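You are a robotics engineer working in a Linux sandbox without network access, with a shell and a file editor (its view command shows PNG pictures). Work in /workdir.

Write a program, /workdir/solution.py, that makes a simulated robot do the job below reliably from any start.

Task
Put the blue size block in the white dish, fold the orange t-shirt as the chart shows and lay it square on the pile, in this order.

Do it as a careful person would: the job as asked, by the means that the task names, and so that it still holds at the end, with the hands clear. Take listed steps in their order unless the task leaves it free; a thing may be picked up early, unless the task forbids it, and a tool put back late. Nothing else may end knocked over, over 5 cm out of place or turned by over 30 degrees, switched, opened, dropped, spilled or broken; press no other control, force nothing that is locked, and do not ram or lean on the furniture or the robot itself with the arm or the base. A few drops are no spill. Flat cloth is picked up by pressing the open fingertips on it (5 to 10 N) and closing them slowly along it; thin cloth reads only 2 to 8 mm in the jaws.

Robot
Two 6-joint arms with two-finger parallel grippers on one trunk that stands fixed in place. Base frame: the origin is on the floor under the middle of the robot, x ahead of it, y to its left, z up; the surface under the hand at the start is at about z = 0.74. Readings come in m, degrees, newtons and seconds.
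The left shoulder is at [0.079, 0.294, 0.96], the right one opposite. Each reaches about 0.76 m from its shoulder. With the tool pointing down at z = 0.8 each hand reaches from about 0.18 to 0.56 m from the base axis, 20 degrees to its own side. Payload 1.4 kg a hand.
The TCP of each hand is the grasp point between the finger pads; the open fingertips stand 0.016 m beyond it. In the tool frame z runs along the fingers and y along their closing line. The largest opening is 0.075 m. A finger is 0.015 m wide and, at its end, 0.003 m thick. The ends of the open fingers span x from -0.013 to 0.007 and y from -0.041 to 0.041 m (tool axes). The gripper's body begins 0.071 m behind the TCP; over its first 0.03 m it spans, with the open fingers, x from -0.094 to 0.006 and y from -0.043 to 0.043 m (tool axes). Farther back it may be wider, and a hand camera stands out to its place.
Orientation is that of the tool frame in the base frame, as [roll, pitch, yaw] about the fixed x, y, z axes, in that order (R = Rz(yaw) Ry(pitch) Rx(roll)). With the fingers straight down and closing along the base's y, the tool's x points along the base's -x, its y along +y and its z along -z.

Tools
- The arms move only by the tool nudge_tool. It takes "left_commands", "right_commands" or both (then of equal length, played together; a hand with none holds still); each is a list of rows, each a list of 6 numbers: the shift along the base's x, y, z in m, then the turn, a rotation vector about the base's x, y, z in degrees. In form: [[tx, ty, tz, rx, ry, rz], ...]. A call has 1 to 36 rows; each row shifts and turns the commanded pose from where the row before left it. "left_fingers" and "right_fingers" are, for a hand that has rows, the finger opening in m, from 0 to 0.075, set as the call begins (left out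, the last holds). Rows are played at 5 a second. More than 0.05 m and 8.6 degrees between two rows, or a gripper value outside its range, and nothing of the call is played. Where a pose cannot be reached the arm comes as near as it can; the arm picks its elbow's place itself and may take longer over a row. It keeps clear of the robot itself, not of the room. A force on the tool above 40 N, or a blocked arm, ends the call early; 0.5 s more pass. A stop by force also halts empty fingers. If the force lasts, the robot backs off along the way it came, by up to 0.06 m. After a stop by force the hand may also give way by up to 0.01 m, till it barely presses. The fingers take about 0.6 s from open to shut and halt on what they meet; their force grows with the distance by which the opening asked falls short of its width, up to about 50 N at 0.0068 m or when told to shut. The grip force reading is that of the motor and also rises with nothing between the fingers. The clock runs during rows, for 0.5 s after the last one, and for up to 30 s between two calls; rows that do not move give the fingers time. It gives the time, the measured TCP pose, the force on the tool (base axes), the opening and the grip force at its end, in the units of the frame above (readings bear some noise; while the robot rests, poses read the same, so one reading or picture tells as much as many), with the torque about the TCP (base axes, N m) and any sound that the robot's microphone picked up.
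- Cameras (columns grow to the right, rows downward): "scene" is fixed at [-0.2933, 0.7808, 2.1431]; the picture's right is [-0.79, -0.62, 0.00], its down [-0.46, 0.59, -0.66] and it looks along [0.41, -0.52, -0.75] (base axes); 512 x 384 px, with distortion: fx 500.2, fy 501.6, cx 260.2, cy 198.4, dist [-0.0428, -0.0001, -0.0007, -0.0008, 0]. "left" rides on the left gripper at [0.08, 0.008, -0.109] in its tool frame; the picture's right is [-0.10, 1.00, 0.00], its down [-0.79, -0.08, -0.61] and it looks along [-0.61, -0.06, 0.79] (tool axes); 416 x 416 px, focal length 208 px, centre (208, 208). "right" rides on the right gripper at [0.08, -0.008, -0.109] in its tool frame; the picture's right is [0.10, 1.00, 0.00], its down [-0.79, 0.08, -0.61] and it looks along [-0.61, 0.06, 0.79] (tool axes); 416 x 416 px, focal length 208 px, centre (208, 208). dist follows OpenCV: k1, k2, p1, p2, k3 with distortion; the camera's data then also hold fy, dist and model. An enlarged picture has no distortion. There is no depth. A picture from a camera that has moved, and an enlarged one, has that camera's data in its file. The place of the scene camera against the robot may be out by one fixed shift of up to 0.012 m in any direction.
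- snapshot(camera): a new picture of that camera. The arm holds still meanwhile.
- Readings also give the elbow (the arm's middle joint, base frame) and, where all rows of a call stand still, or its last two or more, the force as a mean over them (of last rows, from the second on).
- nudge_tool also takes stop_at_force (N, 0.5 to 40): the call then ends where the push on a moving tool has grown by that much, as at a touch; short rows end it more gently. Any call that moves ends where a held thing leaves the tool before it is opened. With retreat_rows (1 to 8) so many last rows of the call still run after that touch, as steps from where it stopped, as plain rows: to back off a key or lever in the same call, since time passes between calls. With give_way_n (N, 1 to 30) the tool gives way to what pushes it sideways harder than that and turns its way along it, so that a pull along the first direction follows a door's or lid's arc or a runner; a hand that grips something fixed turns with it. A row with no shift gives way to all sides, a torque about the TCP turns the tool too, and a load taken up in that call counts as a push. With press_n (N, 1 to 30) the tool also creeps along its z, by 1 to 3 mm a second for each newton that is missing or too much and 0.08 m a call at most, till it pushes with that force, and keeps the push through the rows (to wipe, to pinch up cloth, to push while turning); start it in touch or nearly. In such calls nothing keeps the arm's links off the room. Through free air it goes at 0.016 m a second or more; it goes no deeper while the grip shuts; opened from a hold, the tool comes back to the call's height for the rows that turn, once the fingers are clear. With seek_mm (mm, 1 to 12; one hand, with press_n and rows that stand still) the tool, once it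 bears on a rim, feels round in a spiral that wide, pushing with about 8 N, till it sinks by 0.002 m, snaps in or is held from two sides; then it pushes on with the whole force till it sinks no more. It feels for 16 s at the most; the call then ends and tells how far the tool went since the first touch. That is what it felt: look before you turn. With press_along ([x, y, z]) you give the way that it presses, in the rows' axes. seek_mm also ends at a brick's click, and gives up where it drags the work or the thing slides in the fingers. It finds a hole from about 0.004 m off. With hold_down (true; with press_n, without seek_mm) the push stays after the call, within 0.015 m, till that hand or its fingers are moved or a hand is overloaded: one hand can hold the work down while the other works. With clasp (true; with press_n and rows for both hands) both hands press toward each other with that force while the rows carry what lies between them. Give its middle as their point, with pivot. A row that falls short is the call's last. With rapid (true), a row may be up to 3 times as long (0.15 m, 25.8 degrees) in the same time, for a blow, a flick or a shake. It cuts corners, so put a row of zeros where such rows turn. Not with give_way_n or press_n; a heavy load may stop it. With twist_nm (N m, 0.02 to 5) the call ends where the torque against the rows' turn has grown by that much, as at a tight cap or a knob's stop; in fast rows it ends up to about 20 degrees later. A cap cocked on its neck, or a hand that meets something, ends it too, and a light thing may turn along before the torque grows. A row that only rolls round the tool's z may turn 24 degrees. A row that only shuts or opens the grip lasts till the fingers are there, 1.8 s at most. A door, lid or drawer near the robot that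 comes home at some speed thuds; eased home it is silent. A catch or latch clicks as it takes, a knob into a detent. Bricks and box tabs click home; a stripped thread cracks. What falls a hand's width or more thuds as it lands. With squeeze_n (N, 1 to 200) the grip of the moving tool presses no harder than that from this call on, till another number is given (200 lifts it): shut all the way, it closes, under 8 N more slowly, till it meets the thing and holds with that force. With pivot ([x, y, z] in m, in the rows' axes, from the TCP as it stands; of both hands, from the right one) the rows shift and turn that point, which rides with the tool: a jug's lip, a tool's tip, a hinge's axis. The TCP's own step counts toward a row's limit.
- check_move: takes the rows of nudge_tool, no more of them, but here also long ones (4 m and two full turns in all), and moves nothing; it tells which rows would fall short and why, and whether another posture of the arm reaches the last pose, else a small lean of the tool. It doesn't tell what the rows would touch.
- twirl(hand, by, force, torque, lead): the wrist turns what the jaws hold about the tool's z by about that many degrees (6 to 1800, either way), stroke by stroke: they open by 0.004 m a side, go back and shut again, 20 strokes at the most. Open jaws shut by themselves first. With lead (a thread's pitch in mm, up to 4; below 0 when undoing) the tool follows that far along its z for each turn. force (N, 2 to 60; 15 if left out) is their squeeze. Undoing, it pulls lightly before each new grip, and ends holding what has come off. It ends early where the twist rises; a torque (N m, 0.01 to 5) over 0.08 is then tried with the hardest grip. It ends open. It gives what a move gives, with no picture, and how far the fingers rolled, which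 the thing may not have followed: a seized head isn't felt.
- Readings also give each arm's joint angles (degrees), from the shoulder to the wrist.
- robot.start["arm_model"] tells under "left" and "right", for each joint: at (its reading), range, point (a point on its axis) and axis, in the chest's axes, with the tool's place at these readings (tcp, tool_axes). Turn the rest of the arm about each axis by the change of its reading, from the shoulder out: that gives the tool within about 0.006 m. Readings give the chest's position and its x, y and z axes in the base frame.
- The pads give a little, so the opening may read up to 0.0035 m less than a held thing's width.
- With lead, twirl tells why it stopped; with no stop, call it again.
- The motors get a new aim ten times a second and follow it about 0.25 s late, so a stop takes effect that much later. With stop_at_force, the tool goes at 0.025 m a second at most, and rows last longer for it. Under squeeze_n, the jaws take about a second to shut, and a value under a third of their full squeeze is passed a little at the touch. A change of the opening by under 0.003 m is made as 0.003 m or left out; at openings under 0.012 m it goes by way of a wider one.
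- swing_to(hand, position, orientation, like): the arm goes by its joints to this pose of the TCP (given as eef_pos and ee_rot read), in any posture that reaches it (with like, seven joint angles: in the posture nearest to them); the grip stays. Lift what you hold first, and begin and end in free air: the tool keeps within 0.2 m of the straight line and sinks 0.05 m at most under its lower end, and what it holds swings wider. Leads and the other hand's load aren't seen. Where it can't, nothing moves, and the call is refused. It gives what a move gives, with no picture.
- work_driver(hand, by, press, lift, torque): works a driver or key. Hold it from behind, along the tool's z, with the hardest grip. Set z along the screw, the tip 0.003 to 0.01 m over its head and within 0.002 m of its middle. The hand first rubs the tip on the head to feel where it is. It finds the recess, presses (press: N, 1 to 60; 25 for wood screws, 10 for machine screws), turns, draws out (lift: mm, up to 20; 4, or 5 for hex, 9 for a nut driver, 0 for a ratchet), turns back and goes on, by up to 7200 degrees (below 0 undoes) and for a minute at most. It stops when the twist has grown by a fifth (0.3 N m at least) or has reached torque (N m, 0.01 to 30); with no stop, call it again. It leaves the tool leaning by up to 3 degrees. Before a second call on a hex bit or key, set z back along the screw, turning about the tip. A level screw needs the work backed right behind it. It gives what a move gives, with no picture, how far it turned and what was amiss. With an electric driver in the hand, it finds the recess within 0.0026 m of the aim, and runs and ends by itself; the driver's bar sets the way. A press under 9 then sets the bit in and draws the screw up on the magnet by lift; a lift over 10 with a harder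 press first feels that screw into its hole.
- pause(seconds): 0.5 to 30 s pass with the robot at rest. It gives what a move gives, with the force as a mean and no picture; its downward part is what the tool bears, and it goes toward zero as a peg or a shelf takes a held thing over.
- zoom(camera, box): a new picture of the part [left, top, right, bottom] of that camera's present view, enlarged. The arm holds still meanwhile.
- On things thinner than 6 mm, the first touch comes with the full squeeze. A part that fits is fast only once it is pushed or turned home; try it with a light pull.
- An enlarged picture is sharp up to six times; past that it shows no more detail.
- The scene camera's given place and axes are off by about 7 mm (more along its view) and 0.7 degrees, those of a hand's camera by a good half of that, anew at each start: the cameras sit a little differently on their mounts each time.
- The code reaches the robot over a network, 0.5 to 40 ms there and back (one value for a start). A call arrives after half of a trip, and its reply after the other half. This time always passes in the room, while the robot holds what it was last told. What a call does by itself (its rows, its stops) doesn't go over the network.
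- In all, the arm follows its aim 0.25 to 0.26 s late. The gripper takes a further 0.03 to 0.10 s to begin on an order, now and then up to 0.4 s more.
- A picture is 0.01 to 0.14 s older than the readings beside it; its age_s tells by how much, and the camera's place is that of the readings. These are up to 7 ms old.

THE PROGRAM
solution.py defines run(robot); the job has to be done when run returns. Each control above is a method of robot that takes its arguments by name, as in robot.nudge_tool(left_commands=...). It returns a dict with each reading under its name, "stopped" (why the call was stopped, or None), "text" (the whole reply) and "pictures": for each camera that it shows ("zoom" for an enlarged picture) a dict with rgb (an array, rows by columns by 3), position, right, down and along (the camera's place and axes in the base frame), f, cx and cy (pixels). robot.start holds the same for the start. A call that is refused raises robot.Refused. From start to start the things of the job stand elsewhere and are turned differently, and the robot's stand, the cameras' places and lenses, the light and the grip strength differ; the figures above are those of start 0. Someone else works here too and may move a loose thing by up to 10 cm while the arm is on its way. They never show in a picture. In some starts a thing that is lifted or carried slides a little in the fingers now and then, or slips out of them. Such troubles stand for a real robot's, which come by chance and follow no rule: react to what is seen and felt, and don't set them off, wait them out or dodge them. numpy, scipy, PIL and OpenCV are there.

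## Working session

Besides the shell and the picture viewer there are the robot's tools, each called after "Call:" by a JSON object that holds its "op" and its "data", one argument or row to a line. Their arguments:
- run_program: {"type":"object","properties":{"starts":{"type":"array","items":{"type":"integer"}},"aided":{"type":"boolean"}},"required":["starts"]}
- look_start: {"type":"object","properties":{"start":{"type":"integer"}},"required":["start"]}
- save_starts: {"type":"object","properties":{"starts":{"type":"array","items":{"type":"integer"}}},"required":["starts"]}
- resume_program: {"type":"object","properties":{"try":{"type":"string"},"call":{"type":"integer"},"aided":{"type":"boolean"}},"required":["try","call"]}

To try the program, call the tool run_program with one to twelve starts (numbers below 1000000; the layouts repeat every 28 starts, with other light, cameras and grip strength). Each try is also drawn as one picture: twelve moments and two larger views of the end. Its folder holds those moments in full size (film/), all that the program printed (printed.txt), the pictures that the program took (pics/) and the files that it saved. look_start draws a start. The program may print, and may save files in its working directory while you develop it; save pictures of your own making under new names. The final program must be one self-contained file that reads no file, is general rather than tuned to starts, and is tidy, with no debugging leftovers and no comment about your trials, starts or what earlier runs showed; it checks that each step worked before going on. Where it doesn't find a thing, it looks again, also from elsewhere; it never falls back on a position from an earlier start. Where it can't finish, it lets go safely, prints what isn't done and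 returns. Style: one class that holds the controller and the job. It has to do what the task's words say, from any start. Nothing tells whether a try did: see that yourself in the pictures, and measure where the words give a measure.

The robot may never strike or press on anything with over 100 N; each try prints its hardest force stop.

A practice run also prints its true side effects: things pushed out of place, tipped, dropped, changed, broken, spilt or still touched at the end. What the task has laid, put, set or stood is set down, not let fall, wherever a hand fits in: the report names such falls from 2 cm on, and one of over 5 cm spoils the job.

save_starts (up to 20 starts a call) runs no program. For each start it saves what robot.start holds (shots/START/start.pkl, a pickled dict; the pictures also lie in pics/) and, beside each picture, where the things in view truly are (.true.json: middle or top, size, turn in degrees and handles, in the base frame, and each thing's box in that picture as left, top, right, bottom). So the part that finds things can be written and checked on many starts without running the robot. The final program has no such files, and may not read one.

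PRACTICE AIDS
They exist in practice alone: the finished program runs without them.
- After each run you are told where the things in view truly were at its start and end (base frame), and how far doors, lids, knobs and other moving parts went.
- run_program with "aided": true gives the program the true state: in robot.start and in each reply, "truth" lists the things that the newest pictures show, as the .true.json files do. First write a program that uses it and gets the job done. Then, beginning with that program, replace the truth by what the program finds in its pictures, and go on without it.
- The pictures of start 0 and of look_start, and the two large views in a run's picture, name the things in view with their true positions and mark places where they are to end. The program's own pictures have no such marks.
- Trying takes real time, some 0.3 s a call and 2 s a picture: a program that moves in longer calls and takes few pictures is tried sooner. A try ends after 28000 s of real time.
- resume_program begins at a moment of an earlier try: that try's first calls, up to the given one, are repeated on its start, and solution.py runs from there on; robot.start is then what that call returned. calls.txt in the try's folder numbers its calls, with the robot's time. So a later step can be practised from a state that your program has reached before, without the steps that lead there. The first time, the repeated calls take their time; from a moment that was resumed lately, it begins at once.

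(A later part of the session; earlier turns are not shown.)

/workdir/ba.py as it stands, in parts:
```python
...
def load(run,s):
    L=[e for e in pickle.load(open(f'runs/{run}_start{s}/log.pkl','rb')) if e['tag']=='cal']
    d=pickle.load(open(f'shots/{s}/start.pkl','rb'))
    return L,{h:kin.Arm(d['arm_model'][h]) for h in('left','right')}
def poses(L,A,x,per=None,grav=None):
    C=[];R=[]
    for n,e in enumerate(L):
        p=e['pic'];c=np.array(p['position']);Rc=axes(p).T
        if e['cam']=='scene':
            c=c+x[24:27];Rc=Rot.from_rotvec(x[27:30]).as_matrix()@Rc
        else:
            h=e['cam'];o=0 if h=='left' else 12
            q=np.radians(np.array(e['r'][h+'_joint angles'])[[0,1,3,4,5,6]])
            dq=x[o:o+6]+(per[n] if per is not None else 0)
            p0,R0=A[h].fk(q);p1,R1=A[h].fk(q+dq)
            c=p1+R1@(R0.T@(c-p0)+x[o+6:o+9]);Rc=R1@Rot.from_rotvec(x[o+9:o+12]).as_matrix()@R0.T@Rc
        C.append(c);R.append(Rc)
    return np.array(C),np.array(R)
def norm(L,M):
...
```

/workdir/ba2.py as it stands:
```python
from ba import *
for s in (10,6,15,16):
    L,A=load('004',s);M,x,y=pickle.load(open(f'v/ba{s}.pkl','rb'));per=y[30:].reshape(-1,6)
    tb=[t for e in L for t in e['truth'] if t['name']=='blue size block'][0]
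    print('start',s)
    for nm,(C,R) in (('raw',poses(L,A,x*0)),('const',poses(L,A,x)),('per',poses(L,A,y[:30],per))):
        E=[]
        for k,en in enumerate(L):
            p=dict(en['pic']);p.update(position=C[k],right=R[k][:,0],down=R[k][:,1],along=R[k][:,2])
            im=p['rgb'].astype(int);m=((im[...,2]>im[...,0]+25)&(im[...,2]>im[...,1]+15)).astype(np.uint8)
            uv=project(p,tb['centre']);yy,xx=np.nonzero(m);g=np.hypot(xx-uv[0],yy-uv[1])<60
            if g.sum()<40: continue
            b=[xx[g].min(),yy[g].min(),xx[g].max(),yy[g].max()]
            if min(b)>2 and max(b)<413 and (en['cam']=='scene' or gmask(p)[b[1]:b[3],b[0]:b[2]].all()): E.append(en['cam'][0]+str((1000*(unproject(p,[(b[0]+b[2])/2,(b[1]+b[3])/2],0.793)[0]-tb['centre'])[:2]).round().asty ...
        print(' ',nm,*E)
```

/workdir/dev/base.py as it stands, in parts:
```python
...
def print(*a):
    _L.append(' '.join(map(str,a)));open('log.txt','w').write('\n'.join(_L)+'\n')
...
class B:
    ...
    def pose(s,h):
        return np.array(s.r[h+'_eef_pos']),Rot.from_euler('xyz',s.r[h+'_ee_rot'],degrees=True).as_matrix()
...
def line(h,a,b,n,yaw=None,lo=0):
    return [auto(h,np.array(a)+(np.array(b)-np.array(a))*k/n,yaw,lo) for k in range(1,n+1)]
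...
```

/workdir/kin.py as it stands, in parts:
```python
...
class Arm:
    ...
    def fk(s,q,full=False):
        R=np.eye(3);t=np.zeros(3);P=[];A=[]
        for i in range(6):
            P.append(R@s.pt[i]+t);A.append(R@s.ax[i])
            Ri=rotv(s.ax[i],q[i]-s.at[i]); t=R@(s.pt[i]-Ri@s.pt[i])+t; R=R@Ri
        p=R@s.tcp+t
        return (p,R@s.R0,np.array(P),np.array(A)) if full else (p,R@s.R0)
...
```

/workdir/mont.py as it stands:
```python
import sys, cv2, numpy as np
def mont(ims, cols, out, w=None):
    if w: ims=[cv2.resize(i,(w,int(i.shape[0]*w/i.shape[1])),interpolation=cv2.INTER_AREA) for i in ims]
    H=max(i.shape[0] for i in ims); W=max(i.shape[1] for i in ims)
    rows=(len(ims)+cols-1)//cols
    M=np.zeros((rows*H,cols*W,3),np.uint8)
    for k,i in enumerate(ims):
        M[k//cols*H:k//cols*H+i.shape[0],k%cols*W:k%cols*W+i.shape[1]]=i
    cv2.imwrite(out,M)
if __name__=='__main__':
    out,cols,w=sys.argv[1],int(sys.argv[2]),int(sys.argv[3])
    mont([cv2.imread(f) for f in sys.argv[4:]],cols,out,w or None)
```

```bash
cd /workdir
sed -i 's/p0,R0=A\[h\].fk(q);p1,R1=A\[h\].fk(q+dq)/p0,R0=A[h].fk(q);p1,R1=A[h].fk(q+dq);p1=p1+A[h].tcp-A[h].fk(A[h].at+x[o:o+6])[0]/' ba.py; python3 ba.py 004 10 6 15 16 | grep -vE "raw|const|per \["; python3 ba2.py
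```

```text
start 10 875 matches 10.4
med |e| 0.58 0.65
[-1.2  -0.32  0.88  0.7  -0.05 -1.55] [-0.89 -1.21 -2.06] [ 0.42 -0.41  0.12]
[-0.94  0.7  -0.09  4.61  2.08 -4.42] [-3.1  -3.35 -5.01] [-0.38 -0.55 -0.05]
[-4.85 -5.59  0.23] [-0.41  0.26 -0.26]
per-view med |e| 0.35 0.68 per rms [0.08 0.08 0.08 0.11 0.1  0.1 ]
[-0.18  0.84  0.1   0.53  0.01 -1.39] [-0.28 -1.1   0.02] [ 0.19 -0.28  0.13]
[-2.07  1.86  0.05  4.19  1.77 -4.64] [-4.21 -2.8  -2.02] [-0.12 -0.32 -0.1 ]
mat z 0.7309 3
start 6 887 matches 8.3
med |e| 0.49 0.66
[-0.68  0.76 -0.12  3.94 -0.85 -0.47] [-0.88  0.19 -3.4 ] [ 0.15 -0.47  0.02]
[ 0.18  1.21 -1.23  2.25  0.13 -3.27] [ 2.37 -1.64 -3.8 ] [-0.29 -0.19 -0.08]
[-2.34 -4.98  0.35] [-0.05  0.3  -0.12]
per-view med |e| 0.29 0.69 per rms [0.09 0.07 0.06 0.12 0.11 0.08]
[-0.09  0.48  0.37  3.18 -1.04 -0.05] [-0.28  0.71 -0.16] [ 0.09 -0.29  0.02]
[ 0.26  1.39 -1.31  1.71  0.   -3.1 ] [ 2.32 -1.07 -2.63] [-0.09  0.08 -0.12]
mat z 0.7461 7
start 15 1087 matches 10.2
med |e| 0.54 0.63
[-0.01  0.78 -0.54  0.16  1.31 -0.4 ] [ 2.74  2.13 -3.95] [ 0.   -0.15 -0.06]
[ 0.58  1.08  0.02  1.04  1.22 -0.89] [-0.78 -2.82 -2.41] [-0.13 -0.37  0.07]
[-0.48  6.31 -1.69] [0.27 0.03 0.17]
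per-view med |e| 0.32 0.66 per rms [0.1  0.12 0.09 0.11 0.09 0.13]
[ 0.29 -0.34  0.2   0.5   1.12 -0.13] [-0.53  0.42 -1.59] [-0.02 -0.05  0.03]
[ 0.4   0.67  0.36  0.66  1.26 -0.74] [ 0.03 -2.66  2.31] [-0.02 -0.29  0.03]
mat z 0.7488 28
start 16 1259 matches 10.1
med |e| 0.54 0.67
[-0.5   1.12 -0.84  0.49  0.36 -1.61] [ 4.01 -3.18 -1.65] [-0.19  0.03  0.18]
[ 0.8   1.44 -0.95 -2.61  2.19  0.81] [ 1.24 -2.26 -4.06] [-0.32 -0.32  0.13]
[ 4.39 -2.21  7.58] [ 0.24 -0.17 -0.59]
per-view med |e| 0.34 0.71 per rms [0.09 0.07 0.06 0.07 0.08 0.1 ]
[-0.54  0.69 -0.5   0.25  0.25 -1.56] [ 3.43 -3.47  0.55] [-0.14  0.09  0.2 ]
[ 1.14  0.84 -1.13 -2.12  2.14  1.18] [-1.4  -1.07 -0.9 ] [ 0.04 -0.15  0.09]
mat z 0.736 13
start 10
  raw r[6, 17] r[39, 25] r[12, 21] r[-17, 18] r[14, 5] s[8, 30]
  const r[-8, 11] r[-5, 15] r[-13, 13] r[-10, 6] r[-9, 14] s[-5, 10]
  per r[-14, 9] r[-13, 10] r[-18, 9] r[-15, 4] r[-15, 11] s[-10, 11]
start 6
  raw l[11, -12] r[26, 4] l[8, 10] r[12, 5] r[-2, 0] r[5, 8] s[4, 5]
  const l[-7, -4] r[-4, 1] l[-7, -6] r[-6, 5] r[-5, -2] r[-6, 2] s[-5, -1]
  per l[-5, -2] r[-4, 0] l[-6, -1] r[-5, 2] r[-3, -2] r[-6, 2] s[-4, -1]
start 15
  raw r[-2, 10] r[8, 16] r[-1, 13] r[1, 10] s[-3, -7]
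  const r[-2, 1] r[0, 8] r[-6, 6] r[-3, 8] s[-4, 9]
  per r[-3, 1] r[-2, 6] r[-5, 3] r[-3, 6] s[-5, 8]
start 16
  raw r[-19, 3] r[-22, 11] r[-14, 13] r[-13, -8] r[-13, 7] s[-5, -11]
  const r[-2, -3] r[-1, 1] r[-4, 2] r[-3, -5] r[-2, 1] s[3, -9]
  per r[0, -2] r[0, 1] r[0, 1] r[-1, -4] r[-1, 1] s[5, -9]
```

```bash
cd /workdir; cat > fitc.py <<'EOF'
from ba import *
D=[]
S=(6,16,15,10,3,4,9)
for s in S:
    L=[e for e in pickle.load(open(f'runs/005_start{s}/log.pkl','rb')) if e['tag']=='hold'][1:]
    A=kin.Arm(pickle.load(open(f'shots/{s}/start.pkl','rb'))['arm_model']['right'])
    Q=np.array([np.radians(np.array(e['r']['right_joint angles'])[[0,1,3,4,5,6]]) for e in L])
    B=np.array([[t for t in e['truth'] if t['name']=='blue size block'][0]['centre'] for e in L])
    Pm=np.array([e['r']['right_eef_pos'] for e in L]);F0=np.array([A.fk(q)[0] for q in Q])
    q7={6:-3.2,16:1.,15:-.85,10:-4.5}.get(s)
    def f(x):
        o=[A.fk(q+x[:6]) for q in Q]
        return np.r_[(np.array([p+R@x[6:9] for p,R in o])-F0+Pm+x[9:]-B).ravel()/.001,x[:3]/.015,(x[5]-np.radians(q7 or 0))/.001]
    r=least_squares(f,np.zeros(12));x=r.x
    print(s,np.degrees(x[:6]),x[9:]*1000,'az0',np.degrees(A.at[0]).round(), 'res',f(x)[:-4].reshape(-1,3)[:,2].round(0).astype(int))
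    if q7: D.append((A,x))
    else: D.append((A,x))
for qh in ([0,15,88,77,90,0],[10,15,88,77,90,10],[10,15,88,77,90,0],[20,15,88,77,90,20],[0,40,95,45,90,0]):
    print(qh,[ (1000*(x[9:]+A.fk(np.radians(qh)+x[:6])[0]-A.fk(np.radians(qh))[0])).round(0).astype(int).tolist() for A,x in D])
print('start',[ (1000*(x[9:]+A.fk(A.at+x[:6])[0]-A.tcp)).round(0).astype(int).tolist() for A,x in D])
EOF
python3 fitc.py
```

```text
6 [ 0.02  0.08 -0.01  1.27 -0.25 -3.2 ] [ 4.52  1.59 -2.61] az0 43.0 res [ 3  2  0 -1 -1  1  0 -1  1 -1  1  1 -1 -1  0  1 -2  1 -1  0  0  0 -1  0  1 -1]
16 [ 0.57  0.55 -0.39 -2.96  2.13  1.  ] [-13.89   1.42   1.04] az0 27.0 res [ 2  2  0  0 -1  1 -1 -1  3  0  2  1 -1 -1 -1  1 -1  1 -1 -1 -1 -1 -1  0  1 -1]
15 [ 0.27  0.06  0.22  1.24  0.71 -0.85] [ 5.88  0.89 -3.21] az0 13.0 res [ 2  2  0 -1 -1  1 -1 -1  1  0  2  1 -1 -1  0  1 -1  1  0 -1  0  0 -1  0  1 -1]
10 [ 0.3   0.55 -0.94  5.69  2.26 -4.5 ] [17.44  5.71 -2.97] az0 40.0 res [ 2  1 -2  0 -1 -1  0 -2  0 -2  2  1 -1 -1 -1  1 -3  1 11  0 -2  0 -1  1  0 -2]
3 [-1.08  0.37  0.03 -0.19 -3.37 -0.  ] [-0.7  -2.54 -0.23] az0 30.0 res [ 4  3  0 -1 -2  1 -2 -2  4  0  2  1 -2 -2  0  0 -2  2 -1 -1 -2  0 -2  0  2 -1]
4 [-0.31  0.36 -0.63 -1.61 -0.56  0.  ] [-10.14  -1.19  -1.17] az0 17.0 res [ 2  1 -1 -1 -1  0 -1 -1  3  0  2  1 -1 -1  0  0 -1  1  0 -1 -1 -1 -1 -1  2 -1]
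9 [ 0.06  0.31 -0.46  2.8  -0.02  0.  ] [ 8.98  1.36 -4.63] az0 27.0 res [ 2  2  1 -1 -1  1 -1  0  2  1  2  1 -1 -1  0  0 -2  2 -1 -1 -2  0 -1  0  1  0]
[0, 15, 88, 77, 90, 0] [[-1, 0, -2], [0, -1, -2], [0, 0, -3], [-2, -3, 3], [0, 2, -2], [-1, -1, -2], [-1, 2, -2]]
[10, 15, 88, 77, 90, 10] [[-1, -1, -2], [1, 2, -2], [0, -2, -3], [-1, -6, 3], [0, 2, -2], [-1, 0, -2], [-1, 0, -2]]
[10, 15, 88, 77, 90, 0] [[0, -1, -2], [1, 2, -2], [0, -1, -3], [0, -6, 3], [-1, 2, -2], [-1, 0, -2], [-1, 0, -2]]
[20, 15, 88, 77, 90, 20] [[-1, -2, -2], [0, 4, -3], [0, -3, -3], [1, -9, 3], [-1, 2, -1], [-1, 2, -1], [0, -2, -2]]
[0, 40, 95, 45, 90, 0] [[-1, 0, -2], [-1, 0, -3], [-1, 0, -3], [-2, -2, 2], [-1, 0, -2], [0, -2, -2], [-1, 2, -3]]
start [[0, -4, -2], [0, 6, -2], [0, -2, -3], [6, -15, 1], [-2, 2, -1], [-1, 2, -2], [0, -3, -2]]
```

```bash
cd /workdir
python3 - <<'EOF'
import pickle,cv2,numpy as np
from mont import mont
ims=[]
for h in ('left','right'):
    A=[]
    for s in range(20):
        im=pickle.load(open(f'shots/{s}/start.pkl','rb'))['pictures'][h]['rgb'].astype(float)
        ref=np.percentile(im.mean(2),85)
        A.append((im.max(2)<0.45*ref)&((im[...,0]-im[...,2])<0.12*ref))
    m=(np.mean(A,0)*255).astype(np.uint8);m=cv2.cvtColor(cv2.resize(m,None,fx=2,fy=2),cv2.COLOR_GRAY2BGR)
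    for k in range(0,416,50):
        cv2.line(m,(2*k,0),(2*k,831),(0,0,255),1);cv2.line(m,(0,2*k),(831,2*k),(0,0,255),1)
    ims.append(m)
mont(ims,2,'v/a.png')
EOF
grep -h "stopped in" runs/005_start3/log.txt | cut -c130-
```

```text
nd): the force on the tool passed its limit at 40 N (the readings are from after the stop); the commanded pose is now the measured one []
```

View /workdir/v/a.png

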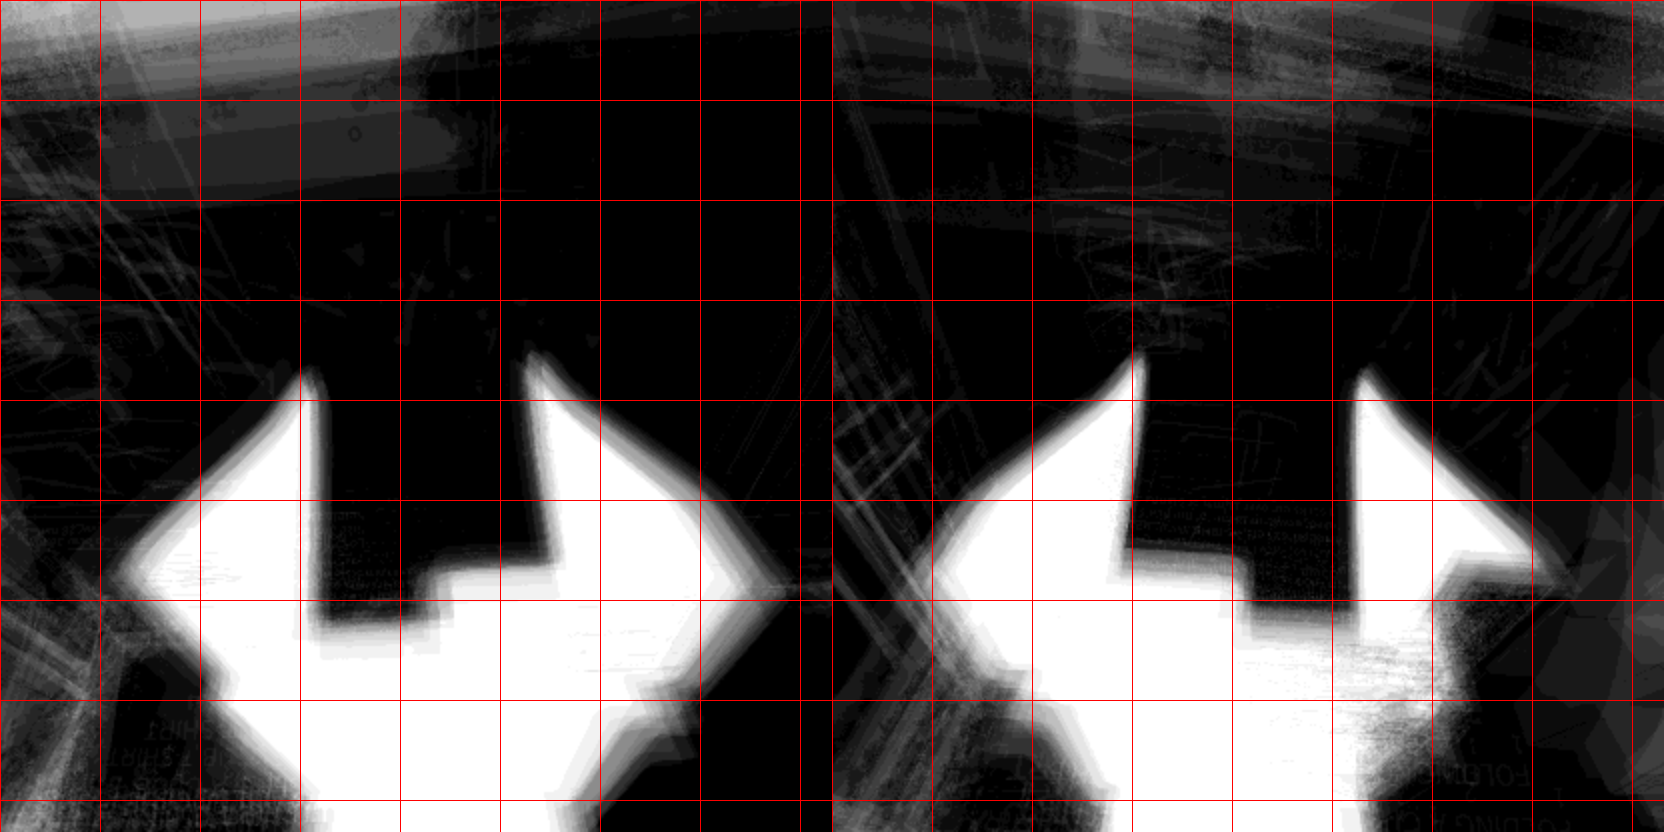

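```bash
cd /workdir; mkdir -p src; cat > src/a_geom.py <<'EOF'
"""Put the size block in the dish, fold the t-shirt as the chart shows and lay it on the pile."""
import cv2
import numpy as np
from scipy import ndimage
from scipy.optimize import least_squares, minimize
from scipy.spatial.transform import Rotation

HANDS = ("left", "right")
SIDE = {"left": 1, "right": -1}
UP = np.array([0.0, 0.0, 1.0])
TABLE = 0.74                    # height of the table top
TIP = 0.016                     # how far the fingertips stand beyond the TCP
WIDE = 0.075                    # largest opening of the fingers

# ---------------------------------------------------------------- the arms

UPPER_ARM, FOREARM, ELBOW_BEND = 0.264, 0.2522, np.radians(13.76)
SHOULDER_OUT, WRIST, HAND, HAND_OFFSET = 0.02, 0.074, 0.1664, 0.0438
JOINT_RANGE = np.radians([[-148, 173], [-88, 118], [2, 175], [-88, 88], [2, 178], [-118, 118]])
HOME = np.radians([0, 25, 90, 65, 90, 0])       # the posture in which the TCP reads true
DOWN = np.diag([-1.0, 1.0, -1.0])
# The open gripper as the left hand's camera sees it; the right one is its mirror image.
GRIPPER_OUTLINE = np.array([(46, 288), (98, 230), (145, 176), (165, 178), (172, 270), (260, 266),
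                            (254, 170), (274, 166), (312, 206), (367, 240), (400, 295), (352, 350),
                            (352, 385), (300, 416), (140, 416), (92, 350)])


def unit(v):
    v = np.asarray(v, float)
    return v / (np.linalg.norm(v, axis=-1, keepdims=True) + 1e-12)


def heading(degrees):
    """The level unit vector at this angle from the base's x."""
    return np.array([np.cos(np.radians(degrees)), np.sin(np.radians(degrees))])


def bearing(v):
    return float(np.degrees(np.arctan2(v[1], v[0])))


def wrap(degrees, period=360.0):
    return (degrees + period / 2) % period - period / 2


def at(xy, height):
    """The point this high over the table."""
    return np.array([xy[0], xy[1], TABLE + height])


def turn(vector):
    return Rotation.from_rotvec(vector).as_matrix()


def leaning(toward, degrees):
    """The turn that swings downward fingers out toward a bearing."""
    x, y = heading(toward)
    return turn(np.multiply.outer(np.radians(degrees), [y, -x, 0.0]))


def pointing(yaw, lean=0.0, toward=None):
    """Fingers down, closing across the bearing yaw, then leaned (toward yaw, unless told)."""
    return leaning(yaw if toward is None else toward, lean) @ turn(np.radians(yaw) * UP) @ DOWN


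def shoulder(hand):
    return np.array([0.06, 0.3 * SIDE[hand], 0.96])


def outward(hand, place):
    """The bearing from an arm's shoulder to a place."""
    return bearing(np.asarray(place)[:2] - shoulder(hand)[:2])


def forward_kinematics(hand, q):
    side = SIDE[hand]
    out = np.array([np.cos(q[0]), -side * np.sin(q[0]), 0.0])
    across = np.array([-out[1], out[0], 0.0])

    def link(angle):
        return out * np.sin(angle) + UP * np.cos(angle)

    pitch, swing, roll = q[1] + q[2] + q[3], side * (q[4] - np.pi / 2), -side * q[5]
    z = link(pitch) * np.cos(swing) + across * np.sin(swing)
    x0, y0 = link(pitch + np.pi / 2), across * np.cos(swing) - link(pitch) * np.sin(swing)
    x, y = x0 * np.cos(roll) + y0 * np.sin(roll), y0 * np.cos(roll) - x0 * np.sin(roll)
    place = (shoulder(hand) + SHOULDER_OUT * out + UPPER_ARM * link(q[1])
             + FOREARM * link(q[1] + q[2] - ELBOW_BEND) + WRIST * link(pitch)
             + HAND * z + HAND_OFFSET * x)
    return place, np.stack([x, y, z], axis=1)


def inverse_kinematics(hand, place, axes):
    """Joint angles for a place and a stack of tool axes, and which of them the arm can stretch to."""
    side, x, z = SIDE[hand], axes[..., 0], axes[..., 2]
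    wrist = place - HAND * z - HAND_OFFSET * x - shoulder(hand)
    azimuth = np.arctan2(wrist[..., 1], wrist[..., 0])
    c, s = np.cos(azimuth), np.sin(azimuth)
    pitch = np.arctan2(z[..., 0] * c + z[..., 1] * s, z[..., 2]) % (2 * np.pi)
    radius = np.hypot(wrist[..., 0], wrist[..., 1])
    out, up = radius - SHOULDER_OUT - WRIST * np.sin(pitch), wrist[..., 2] - WRIST * np.cos(pitch)
    span = np.hypot(out, up)
    elbow = np.arccos(np.clip((span ** 2 - UPPER_ARM ** 2 - FOREARM ** 2) / (2 * UPPER_ARM * FOREARM), -1, 1))
    lift = np.arctan2(out, up) - np.arctan2(FOREARM * np.sin(elbow), UPPER_ARM + FOREARM * np.cos(elbow))
    x0 = np.stack([np.cos(pitch) * c, np.cos(pitch) * s, -np.sin(pitch)], axis=-1)
    roll = np.arctan2((np.cross(x0, x) * z).sum(-1), (x0 * x).sum(-1))
    swing = np.arcsin(np.clip(z[..., 1] * c - z[..., 0] * s, -1, 1))
    q = np.stack([-side * azimuth, lift, elbow + ELBOW_BEND, pitch - lift - elbow - ELBOW_BEND,
                  np.pi / 2 + side * swing, -side * roll], axis=-1)
    return q, (span < UPPER_ARM + FOREARM - 0.012) & (span > 0.1) & (radius > 0.07)


# ---------------------------------------------------------------- the cameras

def camera_axes(picture):
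    return np.array([picture["right"], picture["down"], picture["along"]], float)


def project(picture, points):
    """Where points of the base frame show in a hand camera's picture."""
    seen = (np.asarray(points, float) - picture["position"]) @ camera_axes(picture).T
    depth = np.maximum(seen[..., 2:], 1e-3)
    return picture["f"] * seen[..., :2] / depth + [picture["cx"] - 0.5, picture["cy"] - 0.5]


def sight_lines(picture, pixels):
    """The directions, in the camera's own axes, in which it sees these pixels."""
    flat = (np.asarray(pixels, float) - [picture["cx"] - 0.5, picture["cy"] - 0.5]) / picture["f"]
    return unit(np.concatenate([flat, np.ones_like(flat[..., :1])], axis=-1))


def unproject(picture, pixels, height):
    """The places (x, y), this high over the table, that show at these pixels."""
    rays = sight_lines(picture, pixels) @ camera_axes(picture)
    origin = np.asarray(picture["position"], float)
    return (origin + rays * (TABLE + height - origin[2]) / np.minimum(rays[..., 2:], -1e-3))[..., :2]


def free_view(hand):
    """The part of a hand camera's picture that the open gripper leaves free."""
    mask = np.ones((416, 416), np.uint8)
    cv2.fillPoly(mask, [GRIPPER_OUTLINE.astype(np.int32)], 0)
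    return mask if hand == "left" else mask[:, ::-1].copy()


class Grid:
    """A plan of part of the table: rows run toward the robot, columns toward its right."""

    def __init__(self, x, y, step):
        self.corner, self.step = np.array([x[1], y[1]]), step
        self.shape = (round((x[1] - x[0]) / step), round((y[1] - y[0]) / step))
        self.places = self.corner - step * np.moveaxis(np.indices(self.shape), 0, -1)

    def place(self, pixels):
        return self.corner - self.step * np.asarray(pixels, float)[..., ::-1]

    def pixel(self, places):
        return ((self.corner - np.asarray(places, float)[..., :2]) / self.step)[..., ::-1]

    def warp(self, picture, image, height):
        """An image in the picture's own pixels, as it lies on a level plane this high over the table."""
        points = np.concatenate([self.places, np.full(self.shape + (1,), TABLE + height)], axis=-1)
        return cv2.remap(image, project(picture, points).astype(np.float32), None, cv2.INTER_LINEAR)

    def fill(self, outline):
        mask = np.zeros(self.shape, np.uint8)
        cv2.fillPoly(mask, [np.round(self.pixel(outline) * 16).astype(np.int32)], 1, shift=4)
        return mask > 0

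    def read(self, image, places):
        pixels = self.pixel(places)
        return ndimage.map_coordinates(image, [pixels[..., 1], pixels[..., 0]], order=1, mode="nearest")

    def outline(self, mask):
        contours = cv2.findContours(mask.astype(np.uint8), cv2.RETR_EXTERNAL, cv2.CHAIN_APPROX_NONE)[0]
        return self.place(max(contours, key=cv2.contourArea)[:, 0])


def landmarks(picture):
    """Distinct spots of a picture, described as seen from above: pixels, rough places, descriptors."""
    grid = Grid((0.1, 1.05), (-0.5, 0.8), 0.0016)
    grey = np.log(grid.warp(picture, picture["rgb"], 0.01).astype(np.float32).mean(2) + 12)
    grey = np.clip((grey - cv2.blur(grey, (61, 61))) * 130 + 128, 0, 255).astype(np.uint8)
    free = cv2.erode(grid.warp(picture, free_view(picture["hand"]), 0.01), np.ones((13, 13), np.uint8))
    sift = cv2.SIFT_create(1200, contrastThreshold=0.02)
    spots = list({spot.pt: spot for spot in sift.detect(grey, free)}.values())
    if len(spots) < 3:
        return np.zeros((0, 2)), np.zeros((0, 2)), np.zeros((0, 128))
    for spot in spots:
        spot.angle = 0
    spots, looks = sift.compute(grey, spots)
    places = grid.place([spot.pt for spot in spots])
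    pixels = project(picture, np.c_[places, np.full(len(places), TABLE + 0.01)])
    return pixels, places, np.sqrt(looks / (looks.sum(1, keepdims=True) + 1e-9))


def pair_landmarks(first, second):
    """The indices of the landmarks that two pictures have in common."""
    if min(len(first[0]), len(second[0])) < 3:
        return np.zeros(0, int), np.zeros(0, int)
    alike = first[2] @ second[2].T
    alike[np.linalg.norm(first[1][:, None] - second[1][None], axis=2) > 0.2] = 0
    best = alike.argmax(1)
    runner_up, winner = np.sqrt(2 - 2 * np.minimum(np.sort(alike, 1)[:, -2:], 1)).T
    sure = (winner < 0.75 * runner_up) & (winner < 0.45) & (alike.argmax(0)[best] == np.arange(len(best)))
    return np.nonzero(sure)[0], best[sure]


EOF
cat > src/c_ctrl.py <<'EOF'
class Trouble(Exception):
    """A step did not work."""


class ShirtFolder:
    """The controller of both arms, and the job."""

    def __init__(self, robot):
        self.robot = robot
        self.reading = robot.start
        # For each arm: the offsets of its six joints, and the shift and turn of its camera's mount.
        self.errors = {hand: np.zeros(12) for hand in HANDS}
        self.opening = {hand: WIDE for hand in HANDS}
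        self.commanded = {hand: self.read_pose(hand) for hand in HANDS}
        self.aim = dict(self.commanded)

    # ------------------------------------------------------------ read poses and true poses

    def read_pose(self, hand):
        angles = self.reading[hand + "_ee_rot"]
        return (np.array(self.reading[hand + "_eef_pos"], float),
                Rotation.from_euler("xyz", angles, degrees=True).as_matrix())

    def joints(self, hand):
        return np.radians(self.reading[hand + "_joint angles"])[[0, 1, 3, 4, 5, 6]]

    def gap(self, hand):
        return self.reading[hand + "_finger_gap"]

    @staticmethod
    def home_shift(hand, errors):
        return forward_kinematics(hand, HOME)[0] - forward_kinematics(hand, HOME + errors[:6])[0]

    def true_pose(self, hand):
        errors = self.errors[hand]
        place, axes = forward_kinematics(hand, self.joints(hand) + errors[:6])
        return place + self.home_shift(hand, errors), axes

    def corrected(self, picture, errors=None):
        """The picture, with its camera where the arm's errors truly put it."""
        hand, q, given = picture["hand"], picture["joints"], picture["given"]
        errors = self.errors[hand] if errors is None else errors
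        read_place, read_axes = forward_kinematics(hand, q)
        place, axes = forward_kinematics(hand, q + errors[:6])
        mount = read_axes.T @ (np.asarray(given["position"]) - read_place) + errors[6:9]
        right, down, along = (axes @ turn(errors[9:]) @ read_axes.T @ camera_axes(given).T).T
        return dict(picture, position=place + self.home_shift(hand, errors) + axes @ mount,
                    right=right, down=down, along=along)

    # ------------------------------------------------------------ moving

    def postures(self, hand, place, axes):
        """The joint readings that truly put the tool there, and which of them the arm can take."""
        errors = self.errors[hand]
        q, possible = inverse_kinematics(hand, place - self.home_shift(hand, errors), axes)
        q = q - errors[:6]
        margin = np.radians(3)
        return q, possible & np.all((q > JOINT_RANGE[:, 0] + margin) & (q < JOINT_RANGE[:, 1] - margin), axis=-1)

    def least_lean(self, hand, place, axes, toward=None):
        """How far the tool has to lean outward to get to a place; None if that doesn't help."""
        leans = np.arange(0.0, 100.0)
        toward = outward(hand, place) if toward is None else toward
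        possible = self.postures(hand, place, leaning(toward, leans) @ axes)[1]
        return leans[possible.argmax()] if possible.any() else None

    def command_for(self, hand, place, axes):
        """The pose to command for a true pose, leaned outward and drawn in as far as the reach demands."""
        centre = shoulder(hand) + 0.35 * np.r_[heading(outward(hand, place)), 0]
        for _ in range(60):
            lean = self.least_lean(hand, place, axes)
            if lean is not None:
                leaned = leaning(outward(hand, place), lean) @ axes
                return forward_kinematics(hand, self.postures(hand, place, leaned)[0])
            place = place + 0.005 * unit(centre - place)
        raise Trouble(f"the {hand} arm cannot reach {np.round(place, 2)}")

    @staticmethod
    def between(start, end, share):
        swing = Rotation.from_matrix(end[1] @ start[1].T).as_rotvec()
        return start[0] + share * (end[0] - start[0]), turn(share * swing) @ start[1]

    @staticmethod
    def step(start, end):
        return np.r_[end[0] - start[0], Rotation.from_matrix(end[1] @ start[1].T).as_rotvec(degrees=True)]

    def plan(self, legs, rapid):
        """The commanded poses, row by row, for legs of the form ({hand: (place, axes)}, speed)."""
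        most_shift, most_turn = (0.148, 25.0) if rapid else (0.049, 8.4)
        hands = [hand for hand in HANDS if any(hand in goals for goals, _ in legs)]
        poses = [{hand: self.commanded[hand] for hand in hands}]

        def rows_needed(starts, ends, shift):
            steps = [self.step(starts[hand], ends[hand]) for hand in hands]
            return max(1, int(np.ceil(max(max(np.linalg.norm(s[:3]) / shift, np.linalg.norm(s[3:]) / most_turn)
                                          for s in steps) - 1e-6)))

        for goals, speed in legs:
            starts = dict(self.aim)
            self.aim.update({hand: (np.array(place, float), axes) for hand, (place, axes) in goals.items()})
            count = rows_needed(starts, self.aim, min(speed / 5, most_shift))
            for k in range(1, count + 1):
                last = poses[-1]
                pose = {hand: self.command_for(hand, *self.between(starts[hand], self.aim[hand], k / count))
                        for hand in hands}
                parts = rows_needed(last, pose, most_shift)
                poses += [{hand: self.between(last[hand], pose[hand], j / parts) for hand in hands}
                          for j in range(1, parts + 1)]
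        return poses

    def move(self, *legs, fingers=None, wait=0, rest=0, rapid=False, **options):
        """Play legs, with still rows before (wait) and after (rest); the fingers move as the call begins.

        Returns why the move was stopped, or None."""
        fingers = fingers or {}
        legs = list(legs) or [({hand: self.aim[hand] for hand in fingers}, 0.1)]
        legs[0] = ({**{hand: self.aim[hand] for hand in fingers}, **legs[0][0]}, legs[0][1])
        poses = self.plan(legs, rapid)
        poses = poses[:1] * wait + poses + poses[-1:] * rest
        self.opening.update(fingers)
        if rapid:
            options["rapid"] = True
        for first in range(0, len(poses) - 1, 36):
            part = poses[first:first + 37]
            call = {hand + "_commands": [np.round(self.step(a[hand], b[hand]), 6).tolist()
                                         for a, b in zip(part, part[1:])] for hand in part[0]}
            if first == 0:
                call.update({hand + "_fingers": float(width) for hand, width in fingers.items()})
            self.reading = self.robot.nudge_tool(**call, **options)
            if self.reading["stopped"]:
                for hand in part[0]:
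                    self.commanded[hand], self.aim[hand] = self.read_pose(hand), self.true_pose(hand)
                return self.reading["stopped"]
            self.commanded.update(part[-1])
        return None

    # ------------------------------------------------------------ looking

    def snap(self, hand):
        given = self.robot.snapshot(camera=hand)["pictures"][hand]
        return self.corrected(dict(given, hand=hand, joints=self.joints(hand), given=given))

    def look(self, **poses):
        """Take the open hands to these poses, and a picture with each."""
        self.move((poses, 0.25), fingers={hand: WIDE for hand in poses if self.opening[hand] != WIDE}, rest=1)
        return [self.snap(hand) for hand in poses]

    def survey(self):
        """Pictures of the whole work place, from postures that differ in every joint."""
        stations = [  # x, y, height and yaw of the left hand, then of the right
            ((0.25, 0.20, 0.28, 0), (0.25, -0.20, 0.28, 0)),
            ((0.27, 0.35, 0.36, 0), (0.25, -0.28, 0.36, 15)),
            ((0.42, 0.28, 0.27, -25), (0.42, -0.25, 0.26, 10)),
            ((0.38, 0.38, 0.26, -75), (0.40, -0.15, 0.22, -30)),
            ((0.30, 0.12, 0.28, -60), (0.33, -0.30, 0.24, 60)),
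            ((0.36, 0.10, 0.24, 15), (0.25, -0.22, 0.20, 25)),
            ((0.48, 0.30, 0.20, 0), (0.33, -0.08, 0.26, 75)),
            ((0.30, 0.45, 0.28, -10), (0.28, -0.02, 0.30, 35))]
        pictures = []
        for station in stations:
            pictures += self.look(**{hand: (at((x, y), height), pointing(yaw))
                                     for hand, (x, y, height, yaw) in zip(HANDS, station)})
        return pictures

    def calibrate(self, pictures):
        """Find the arms' errors that make the lines of sight to the same spots meet."""
        marks = [landmarks(picture) for picture in pictures]
        index, lines = [[], []], [[], []]
        for i in range(len(pictures)):
            for j in range(i):
                for k, (n, chosen) in enumerate(zip((i, j), pair_landmarks(marks[i], marks[j]))):
                    index[k] += [n] * len(chosen)
                    lines[k] += list(sight_lines(pictures[n], marks[n][0][chosen]))
        if len(index[0]) < 60:
            return False
        index, lines = np.array(index), np.array(lines)
        spread = np.tile(np.r_[np.radians([0.6, 0.6, 0.6, 3, 2.5, 2.5]), [0.003] * 3, np.radians([0.3] * 3)], 2)

        def misses(x):
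            errors = dict(zip(HANDS, (x * spread).reshape(2, 12)))
            cameras = [self.corrected(picture, errors[picture["hand"]]) for picture in pictures]
            origin = np.array([camera["position"] for camera in cameras])
            a, b = np.einsum("kni,knij->knj", lines, np.array([camera_axes(c) for c in cameras])[index])
            base = origin[index[1]] - origin[index[0]]
            scale = np.sqrt((np.cross(a, base) ** 2).sum(1) + (np.cross(b, base) ** 2).sum(1))
            return pictures[0]["f"] * (np.cross(a, b) * base).sum(1) / scale

        x = np.zeros(24)
        for tolerance in (8, 3, 1):
            def residuals(x):
                miss = misses(x) / tolerance
                return np.r_[0.5 * np.sign(miss) * np.sqrt(np.log1p(miss ** 2)), x]
            x = least_squares(residuals, x, max_nfev=10).x
        if np.median(np.abs(misses(x))) > 1.5:
            return False
        self.errors = dict(zip(HANDS, (x * spread).reshape(2, 12)))
        self.aim = {hand: self.true_pose(hand) for hand in HANDS}
        return True

EOF
cat > dev/dev.py <<'EOF'

# ======================================================== development only
import pickle, time
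np.set_printoptions(precision=3,suppress=True,linewidth=220)
class Spy:
    def __init__(s,robot): s.r=robot; s.start=robot.start; s.Refused=robot.Refused; s.n=0; s.truth={}; s.take(robot.start)
    def take(s,r):
        for t in r.get('truth') or []:
            if t['name']=='folded orange t-shirt':
                s.truth['pile' if t['centre'][2]>0.76 else 'pile0']=t
            else: s.truth[t['name']+('_top' if 'top' in t else '')]=t
    def __getattr__(s,k):
        f=getattr(s.r,k)
        def g(**kw):
            s.n+=1; r=f(**kw); s.take(r); return r
        return g
class Dev(ShirtFolder):
    def __init__(s,robot):
        s.lines=[]; s.pics=[]; s.t0=time.time(); s.tag=''
        super().__init__(Spy(robot))
    def say(s,*a):
        s.lines.append(' '.join(map(str,a))); open('log.txt','w').write('\n'.join(s.lines)+'\n')
    def move(s,*legs,**kw):
        r=super().move(*legs,**kw)
        s.say(f"#{s.robot.n} t{s.reading['time']:.1f} rt{time.time()-s.t0:.0f} {s.tag}",*[f"| {h[0]} {s.true_pose(h)[0]} e{((s.read_pose(h)[0]-s.commanded[h][0])*1000).round().astype(int)} gap{s.gap(h)*1000:.1f} g{s.reading[h+'_grip_force']:.0f}" for h in HANDS],r or '')
        return r
    def snap(s,hand):
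        p=super().snap(hand); s.keep(p); return p
    def keep(s,p):
        q={k:v for k,v in p.items() if k!='given'}
        if 'given' in p: q['given']={k:v for k,v in p['given'].items() if k!='rgb'}
        q.update(tag=s.tag,call=s.robot.n,truth=dict(s.robot.truth),errors=dict(s.errors)); s.pics.append(q)
    def scene(s):
        s.keep(dict(s.robot.snapshot(camera='scene')['pictures']['scene'],hand='scene'))
        if 'orange t-shirt' in s.robot.truth: s.say('   ',s.tag,'truth',s.corners().round(3).tolist(),s.robot.truth['orange t-shirt'].get('lies_open'))
    def corners(s):
        t=s.robot.truth['orange t-shirt']; return np.array(t['own_corners']+[t['neck']])
    def save(s): pickle.dump(s.pics,open('pics.pkl','wb'))
    def state(s): return {k:v for k,v in s.__dict__.items() if k not in('robot','reading','lines','pics','t0')}
def run(robot):
    d=Exp(robot)
    try: d.go()
    except Exception:
        import traceback; d.say(traceback.format_exc()); print(traceback.format_exc()[-600:])
    finally: d.save()
EOF
cat > dev/e4.py <<'EOF'
class Exp(Dev):
    def pinch_pose(s,hand,xy,yaw):
        yaw=outward(hand,xy)+wrap(yaw-outward(hand,xy),180)
        lean=s.least_lean(hand,at(xy,0.008),pointing(yaw),yaw)
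        if lean is None or lean>42: s.say('too far',hand,xy,lean); lean=42
        return pointing(yaw,lean)
    def pinch(s,op=0.045,**g):
        R={h:s.pinch_pose(h,*v) for h,v in g.items()}
        def lv(z): return {h:(at(g[h][0],z),R[h]) for h in g}
        s.move((lv(0.09),0.25),(lv(0.036),0.15),(lv(0.010),0.03),fingers={h:op for h in g})
        s.move(fingers={h:0 for h in g},rest=2)
    def view(s,y,edge):
        s.look(left=(at((edge+0.13,y),0.29),pointing(0)),right=(at((0.25,-0.15),0.28),pointing(45)))
        s.look(left=(at((edge+0.3,y),0.27),pointing(0)))
        s.scene()
    def go(s):
        s.tag='survey';P=s.survey();t=time.process_time();s.say('cal',s.calibrate(P),time.process_time()-t)
        for h in HANDS: s.say(h,np.degrees(s.errors[h][:6]),s.errors[h][6:9]*1000,np.degrees(s.errors[h][9:]))
        T=s.robot.truth;pc=np.array(T['pile']['centre']);edge=float(np.round((pc[0]-0.19-0.02)/0.05)*0.05+0.02);ye=pc[1]+0.125
        var=int(abs(s.robot.start['left_eef_pos'][0])*1e4)%3;s.say('edge',edge,'ye',ye,'var',var)
        C=s.corners();c=np.array(T['orange t-shirt']['centre'])
        s.tag='S1';u=unit((c-C[3])[:2])
        s.move(({'right':(at((0.25,-0.25),0.26),pointing(30))},0.25))
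        s.pinch(left=(C[3,:2]+0.025*u+0.015*np.array([u[1],-u[0]]),bearing(u)))
        x0=0.40;y0=ye+0.10;R=pointing(0)
        s.tag='hang'
        s.move(({'left':(at(s.aim['left'][0],0.15),R)},0.25),({'left':(at((x0,y0),0.61),R)},0.25),rest=4)
        s.scene()
        s.tag='tip'
        s.move(({'left':(at((x0,y0+0.05),0.55),R)},0.2),({'left':(at((x0,y0+0.42),0.24),R),'right':(at((0.3,y0-0.08),0.24),pointing(50))},0.25),rest=1)
        s.snap('right');s.scene()
        C=s.corners();pl=s.true_pose('left')[0];k=int(np.argmax(np.linalg.norm(C[:4]-pl,axis=1)));s.say('tip',k)
        u=unit((pl-C[k])[:2]);s.pinch(right=(C[k,:2]+0.025*u,outward('right',C[k])))
        s.tag='stretch'
        def both(x,y,az,w,h,yawl=0,yawr=45): return {'right':(at((x,y),h),pointing(yawr)),'left':(at(np.array([x,y])+w*heading(az),h),pointing(yawl))}
        yr=ye+0.03
        s.move((both(0.36,yr,90,0.42,0.30),0.25),(both(0.36,yr,90,0.52,0.42),0.2))
        w=np.linalg.norm(s.true_pose('left')[0]-s.true_pose('right')[0])-0.005;s.say('w',w)
        s.scene()
        s.tag='lay'
        s.move((both(edge+0.07,yr,95,w,0.40),0.2),rest=2)
        s.move((both(edge+0.10,yr,95,w,0.33),0.2),(both(min(edge+0.40,0.6),yr,97,w,0.06),0.25))
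        s.move((both(min(edge+0.40,0.6),yr,97,w,0.2),0.25),fingers={'left':WIDE,'right':WIDE},wait=2)
        s.tag='laid';s.view(yr+0.25,edge)
        C=s.corners()
        if k!=1: return
        s.tag='shoulders'
        N=C[4,:2];a=unit(C[2,:2]-N);down=np.array([-a[1],a[0]])
        def rot(v,d): return heading(bearing(v)+d)
        ax=rot(a,-27);dn=rot(ax,90)
        gr=N+0.12*ax+0.055*dn;gl=N-0.12*ax+0.055*dn;s.say('grips',gl,gr,bearing(dn))
        s.pinch(left=(gl,bearing(dn)),right=(gr,bearing(dn)+45))
        yr=ye+0.15
        s.tag='up';s.move((both(0.30,yr,90,0.23,0.2),0.25),(both(0.27,yr,90,0.27,0.50),0.25),rest=3)
        w=np.linalg.norm(s.true_pose('left')[0]-s.true_pose('right')[0])-0.005;s.say('w',w);s.scene()
        s.tag='fling'
        s.move((both(0.50,yr,90,w,0.47),[0.4,0.6,0.74][var]),(both(0.50,yr,90,w,0.36),0.6),(both(0.40,yr,90,w,0.16),0.6),rapid=True);s.scene()
        s.move((both(edge+0.07,yr,90,w,0.03),0.2))
        s.move((both(edge+0.07,yr,90,w,0.2),0.25),fingers={'left':WIDE,'right':WIDE},wait=2)
        s.tag='flung';s.view(yr+0.12,edge)
EOF
cat > mk.sh <<'EOF'
#!/bin/sh
# mk.sh [experiment]
cd /workdir
if [ -n "$1" ]; then cat src/[a-y]*.py dev/dev.py dev/$1.py > solution.py; else cat src/*.py > solution.py; fi
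python3 -m py_compile solution.py
EOF
chmod +x mk.sh; ./mk.sh e4
cat > fake.py <<'EOF'
"""dry run of solution.py against a kinematic dummy"""
import pickle,sys,numpy as np,json,os
from scipy.spatial.transform import Rotation as Rot
sys.path.insert(0,'/workdir');import solution as S
class F:
    class Refused(Exception): pass
    def __init__(s,st):
        s.start=pickle.load(open(f'/workdir/shots/{st}/start.pkl','rb'));s.t=0
        s.start['truth']=[t for c in('scene','left','right') for t in json.load(open(f'/workdir/shots/{st}/pics/000_{c}.true.json'))['things']]
        s.r=dict(s.start);s.P={h:(np.array(s.r[h+'_eef_pos']),Rot.from_euler('xyz',s.r[h+'_ee_rot'],degrees=True)) for h in S.HANDS}
    def nudge_tool(s,**k):
        s.r=dict(s.r)
        for h in S.HANDS:
            p,R=s.P[h];rows=k.get(h+'_commands',[]);assert len(rows)<=36
            for r in rows:
                m=3 if k.get('rapid') else 1
                assert np.linalg.norm(r[:3])<=0.05*m and np.linalg.norm(r[3:])<=8.6*m,r
                p=p+r[:3];R=Rot.from_rotvec(r[3:],degrees=True)*R
            s.P[h]=p,R;s.r[h+'_eef_pos']=p.tolist();s.r[h+'_ee_rot']=R.as_euler('xyz',degrees=True).tolist()
            q=np.degrees(S.inverse_kinematics(h,p,R.as_matrix())[0]);s.r[h+'_joint angles']=[q[0],q[1],0,*q[2:]]
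            if h+'_fingers' in k: s.r[h+'_finger_gap']=max(k[h+'_fingers'],0.003)
            n=len(rows) or locals().get('n',0)
        s.t+=n*.2+.5;s.r['time']=s.t;return s.r
    def snapshot(s,camera): return s.r
if __name__=='__main__':
    os.chdir('/tmp');S.ShirtFolder.calibrate=lambda s,p:True
    S.run(F(int(sys.argv[1])));print(open('/tmp/log.txt').read())
EOF
python3 - <<'EOF'
import solution as S,kin,pickle,numpy as np
d=pickle.load(open('shots/0/start.pkl','rb'));rng=np.random.default_rng(0)
for h in S.HANDS:
    A=kin.Arm(d['arm_model'][h]);q=A.at+rng.uniform(-.5,.5,6);p,R=A.fk(q);p2,R2=S.forward_kinematics(h,q)
    print(abs(p-p2).max(),abs(R-R2).max(),abs(S.inverse_kinematics(h,p2,R2)[0]-q).max())
EOF
sed 's/if k!=1: return/pass/' solution.py > /tmp/s.py; cp /tmp/s.py solution.py; time python3 fake.py 10 | grep -v truth | cut -c1-150 | tail -22; ./mk.sh e4
```

```text
0.0001168656394834322 5.206861458562084e-05 8.881784197001252e-16
0.00016881861459827618 0.00012306194358036038 1.1102230246251565e-15
#30 t32.1 rt0 tip | l [0.4  0.42 0.98] e[0 0 0] gap3.0 g0 | r [ 0.3  -0.08  0.98] e[0 0 0] gap75.0 g0 
tip 2
#33 t35.4 rt0 tip | l [0.4  0.42 0.98] e[0 0 0] gap3.0 g0 | r [0.456 0.128 0.75 ] e[0 0 0] gap45.0 g0 
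#34 t36.5 rt0 tip | l [0.4  0.42 0.98] e[0 0 0] gap3.0 g0 | r [0.456 0.128 0.75 ] e[0 0 0] gap3.0 g0 
#35 t39.4 rt0 stretch | l [0.36 0.45 1.16] e[0 0 0] gap3.0 g0 | r [ 0.36 -0.07  1.16] e[0 0 0] gap3.0 g0 
w 0.515003000120192
#37 t41.3 rt0 lay | l [0.195 0.443 1.14 ] e[0 0 0] gap3.0 g0 | r [ 0.24 -0.07  1.14] e[0 0 0] gap3.0 g0 
#38 t44.6 rt0 lay | l [0.507 0.441 0.8  ] e[0 0 0] gap3.0 g0 | r [ 0.57 -0.07  0.8 ] e[0 0 0] gap3.0 g0 
#39 t46.1 rt0 lay | l [0.507 0.441 0.94 ] e[0 0 0] gap75.0 g0 | r [ 0.57 -0.07  0.94] e[0 0 0] gap75.0 g0 
#40 t48.4 rt0 laid | l [0.3  0.18 1.03] e[0 0 0] gap75.0 g0 | r [ 0.25 -0.15  1.02] e[0 0 0] gap75.0 g0 
#43 t49.9 rt0 laid | l [0.47 0.18 1.01] e[0 0 0] gap75.0 g0 | r [ 0.25 -0.15  1.02] e[0 0 0] gap75.0 g0 
grips [0.655 0.22 ] [0.45  0.096] -58.70142966950573
#46 t53.8 rt0 shoulders | l [0.655 0.22  0.75 ] e[0 0 0] gap45.0 g0 | r [0.45  0.096 0.75 ] e[0 0 0] gap45.0 g0 
#47 t54.9 rt0 shoulders | l [0.655 0.22  0.75 ] e[0 0 0] gap3.0 g0 | r [0.45  0.096 0.75 ] e[0 0 0] gap3.0 g0 
#48 t60.2 rt1 up | l [0.27 0.32 1.24] e[0 0 0] gap3.0 g0 | r [0.27 0.05 1.24] e[0 0 0] gap3.0 g0 
w 0.2649980003703734
#50 t61.7 rt1 fling | l [0.4   0.315 0.9  ] e[0 0 0] gap3.0 g0 | r [0.4  0.05 0.9 ] e[0 0 0] gap3.0 g0 
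#52 t63.4 rt1 fling | l [0.24  0.315 0.77 ] e[0 0 0] gap3.0 g0 | r [0.24 0.05 0.77] e[0 0 0] gap3.0 g0 
#53 t65.1 rt1 fling | l [0.24  0.315 0.94 ] e[0 0 0] gap75.0 g0 | r [0.24 0.05 0.94] e[0 0 0] gap75.0 g0 
#54 t66.8 rt1 flung | l [0.3  0.17 1.03] e[0 0 0] gap75.0 g0 | r [ 0.25 -0.15  1.02] e[0 0 0] gap75.0 g0 
#57 t68.3 rt1 flung | l [0.47 0.17 1.01] e[0 0 0] gap75.0 g0 | r [ 0.25 -0.15  1.02] e[0 0 0] gap75.0 g0 

real	0m1.490s
user	0m1.546s
sys	0m0.124s
```

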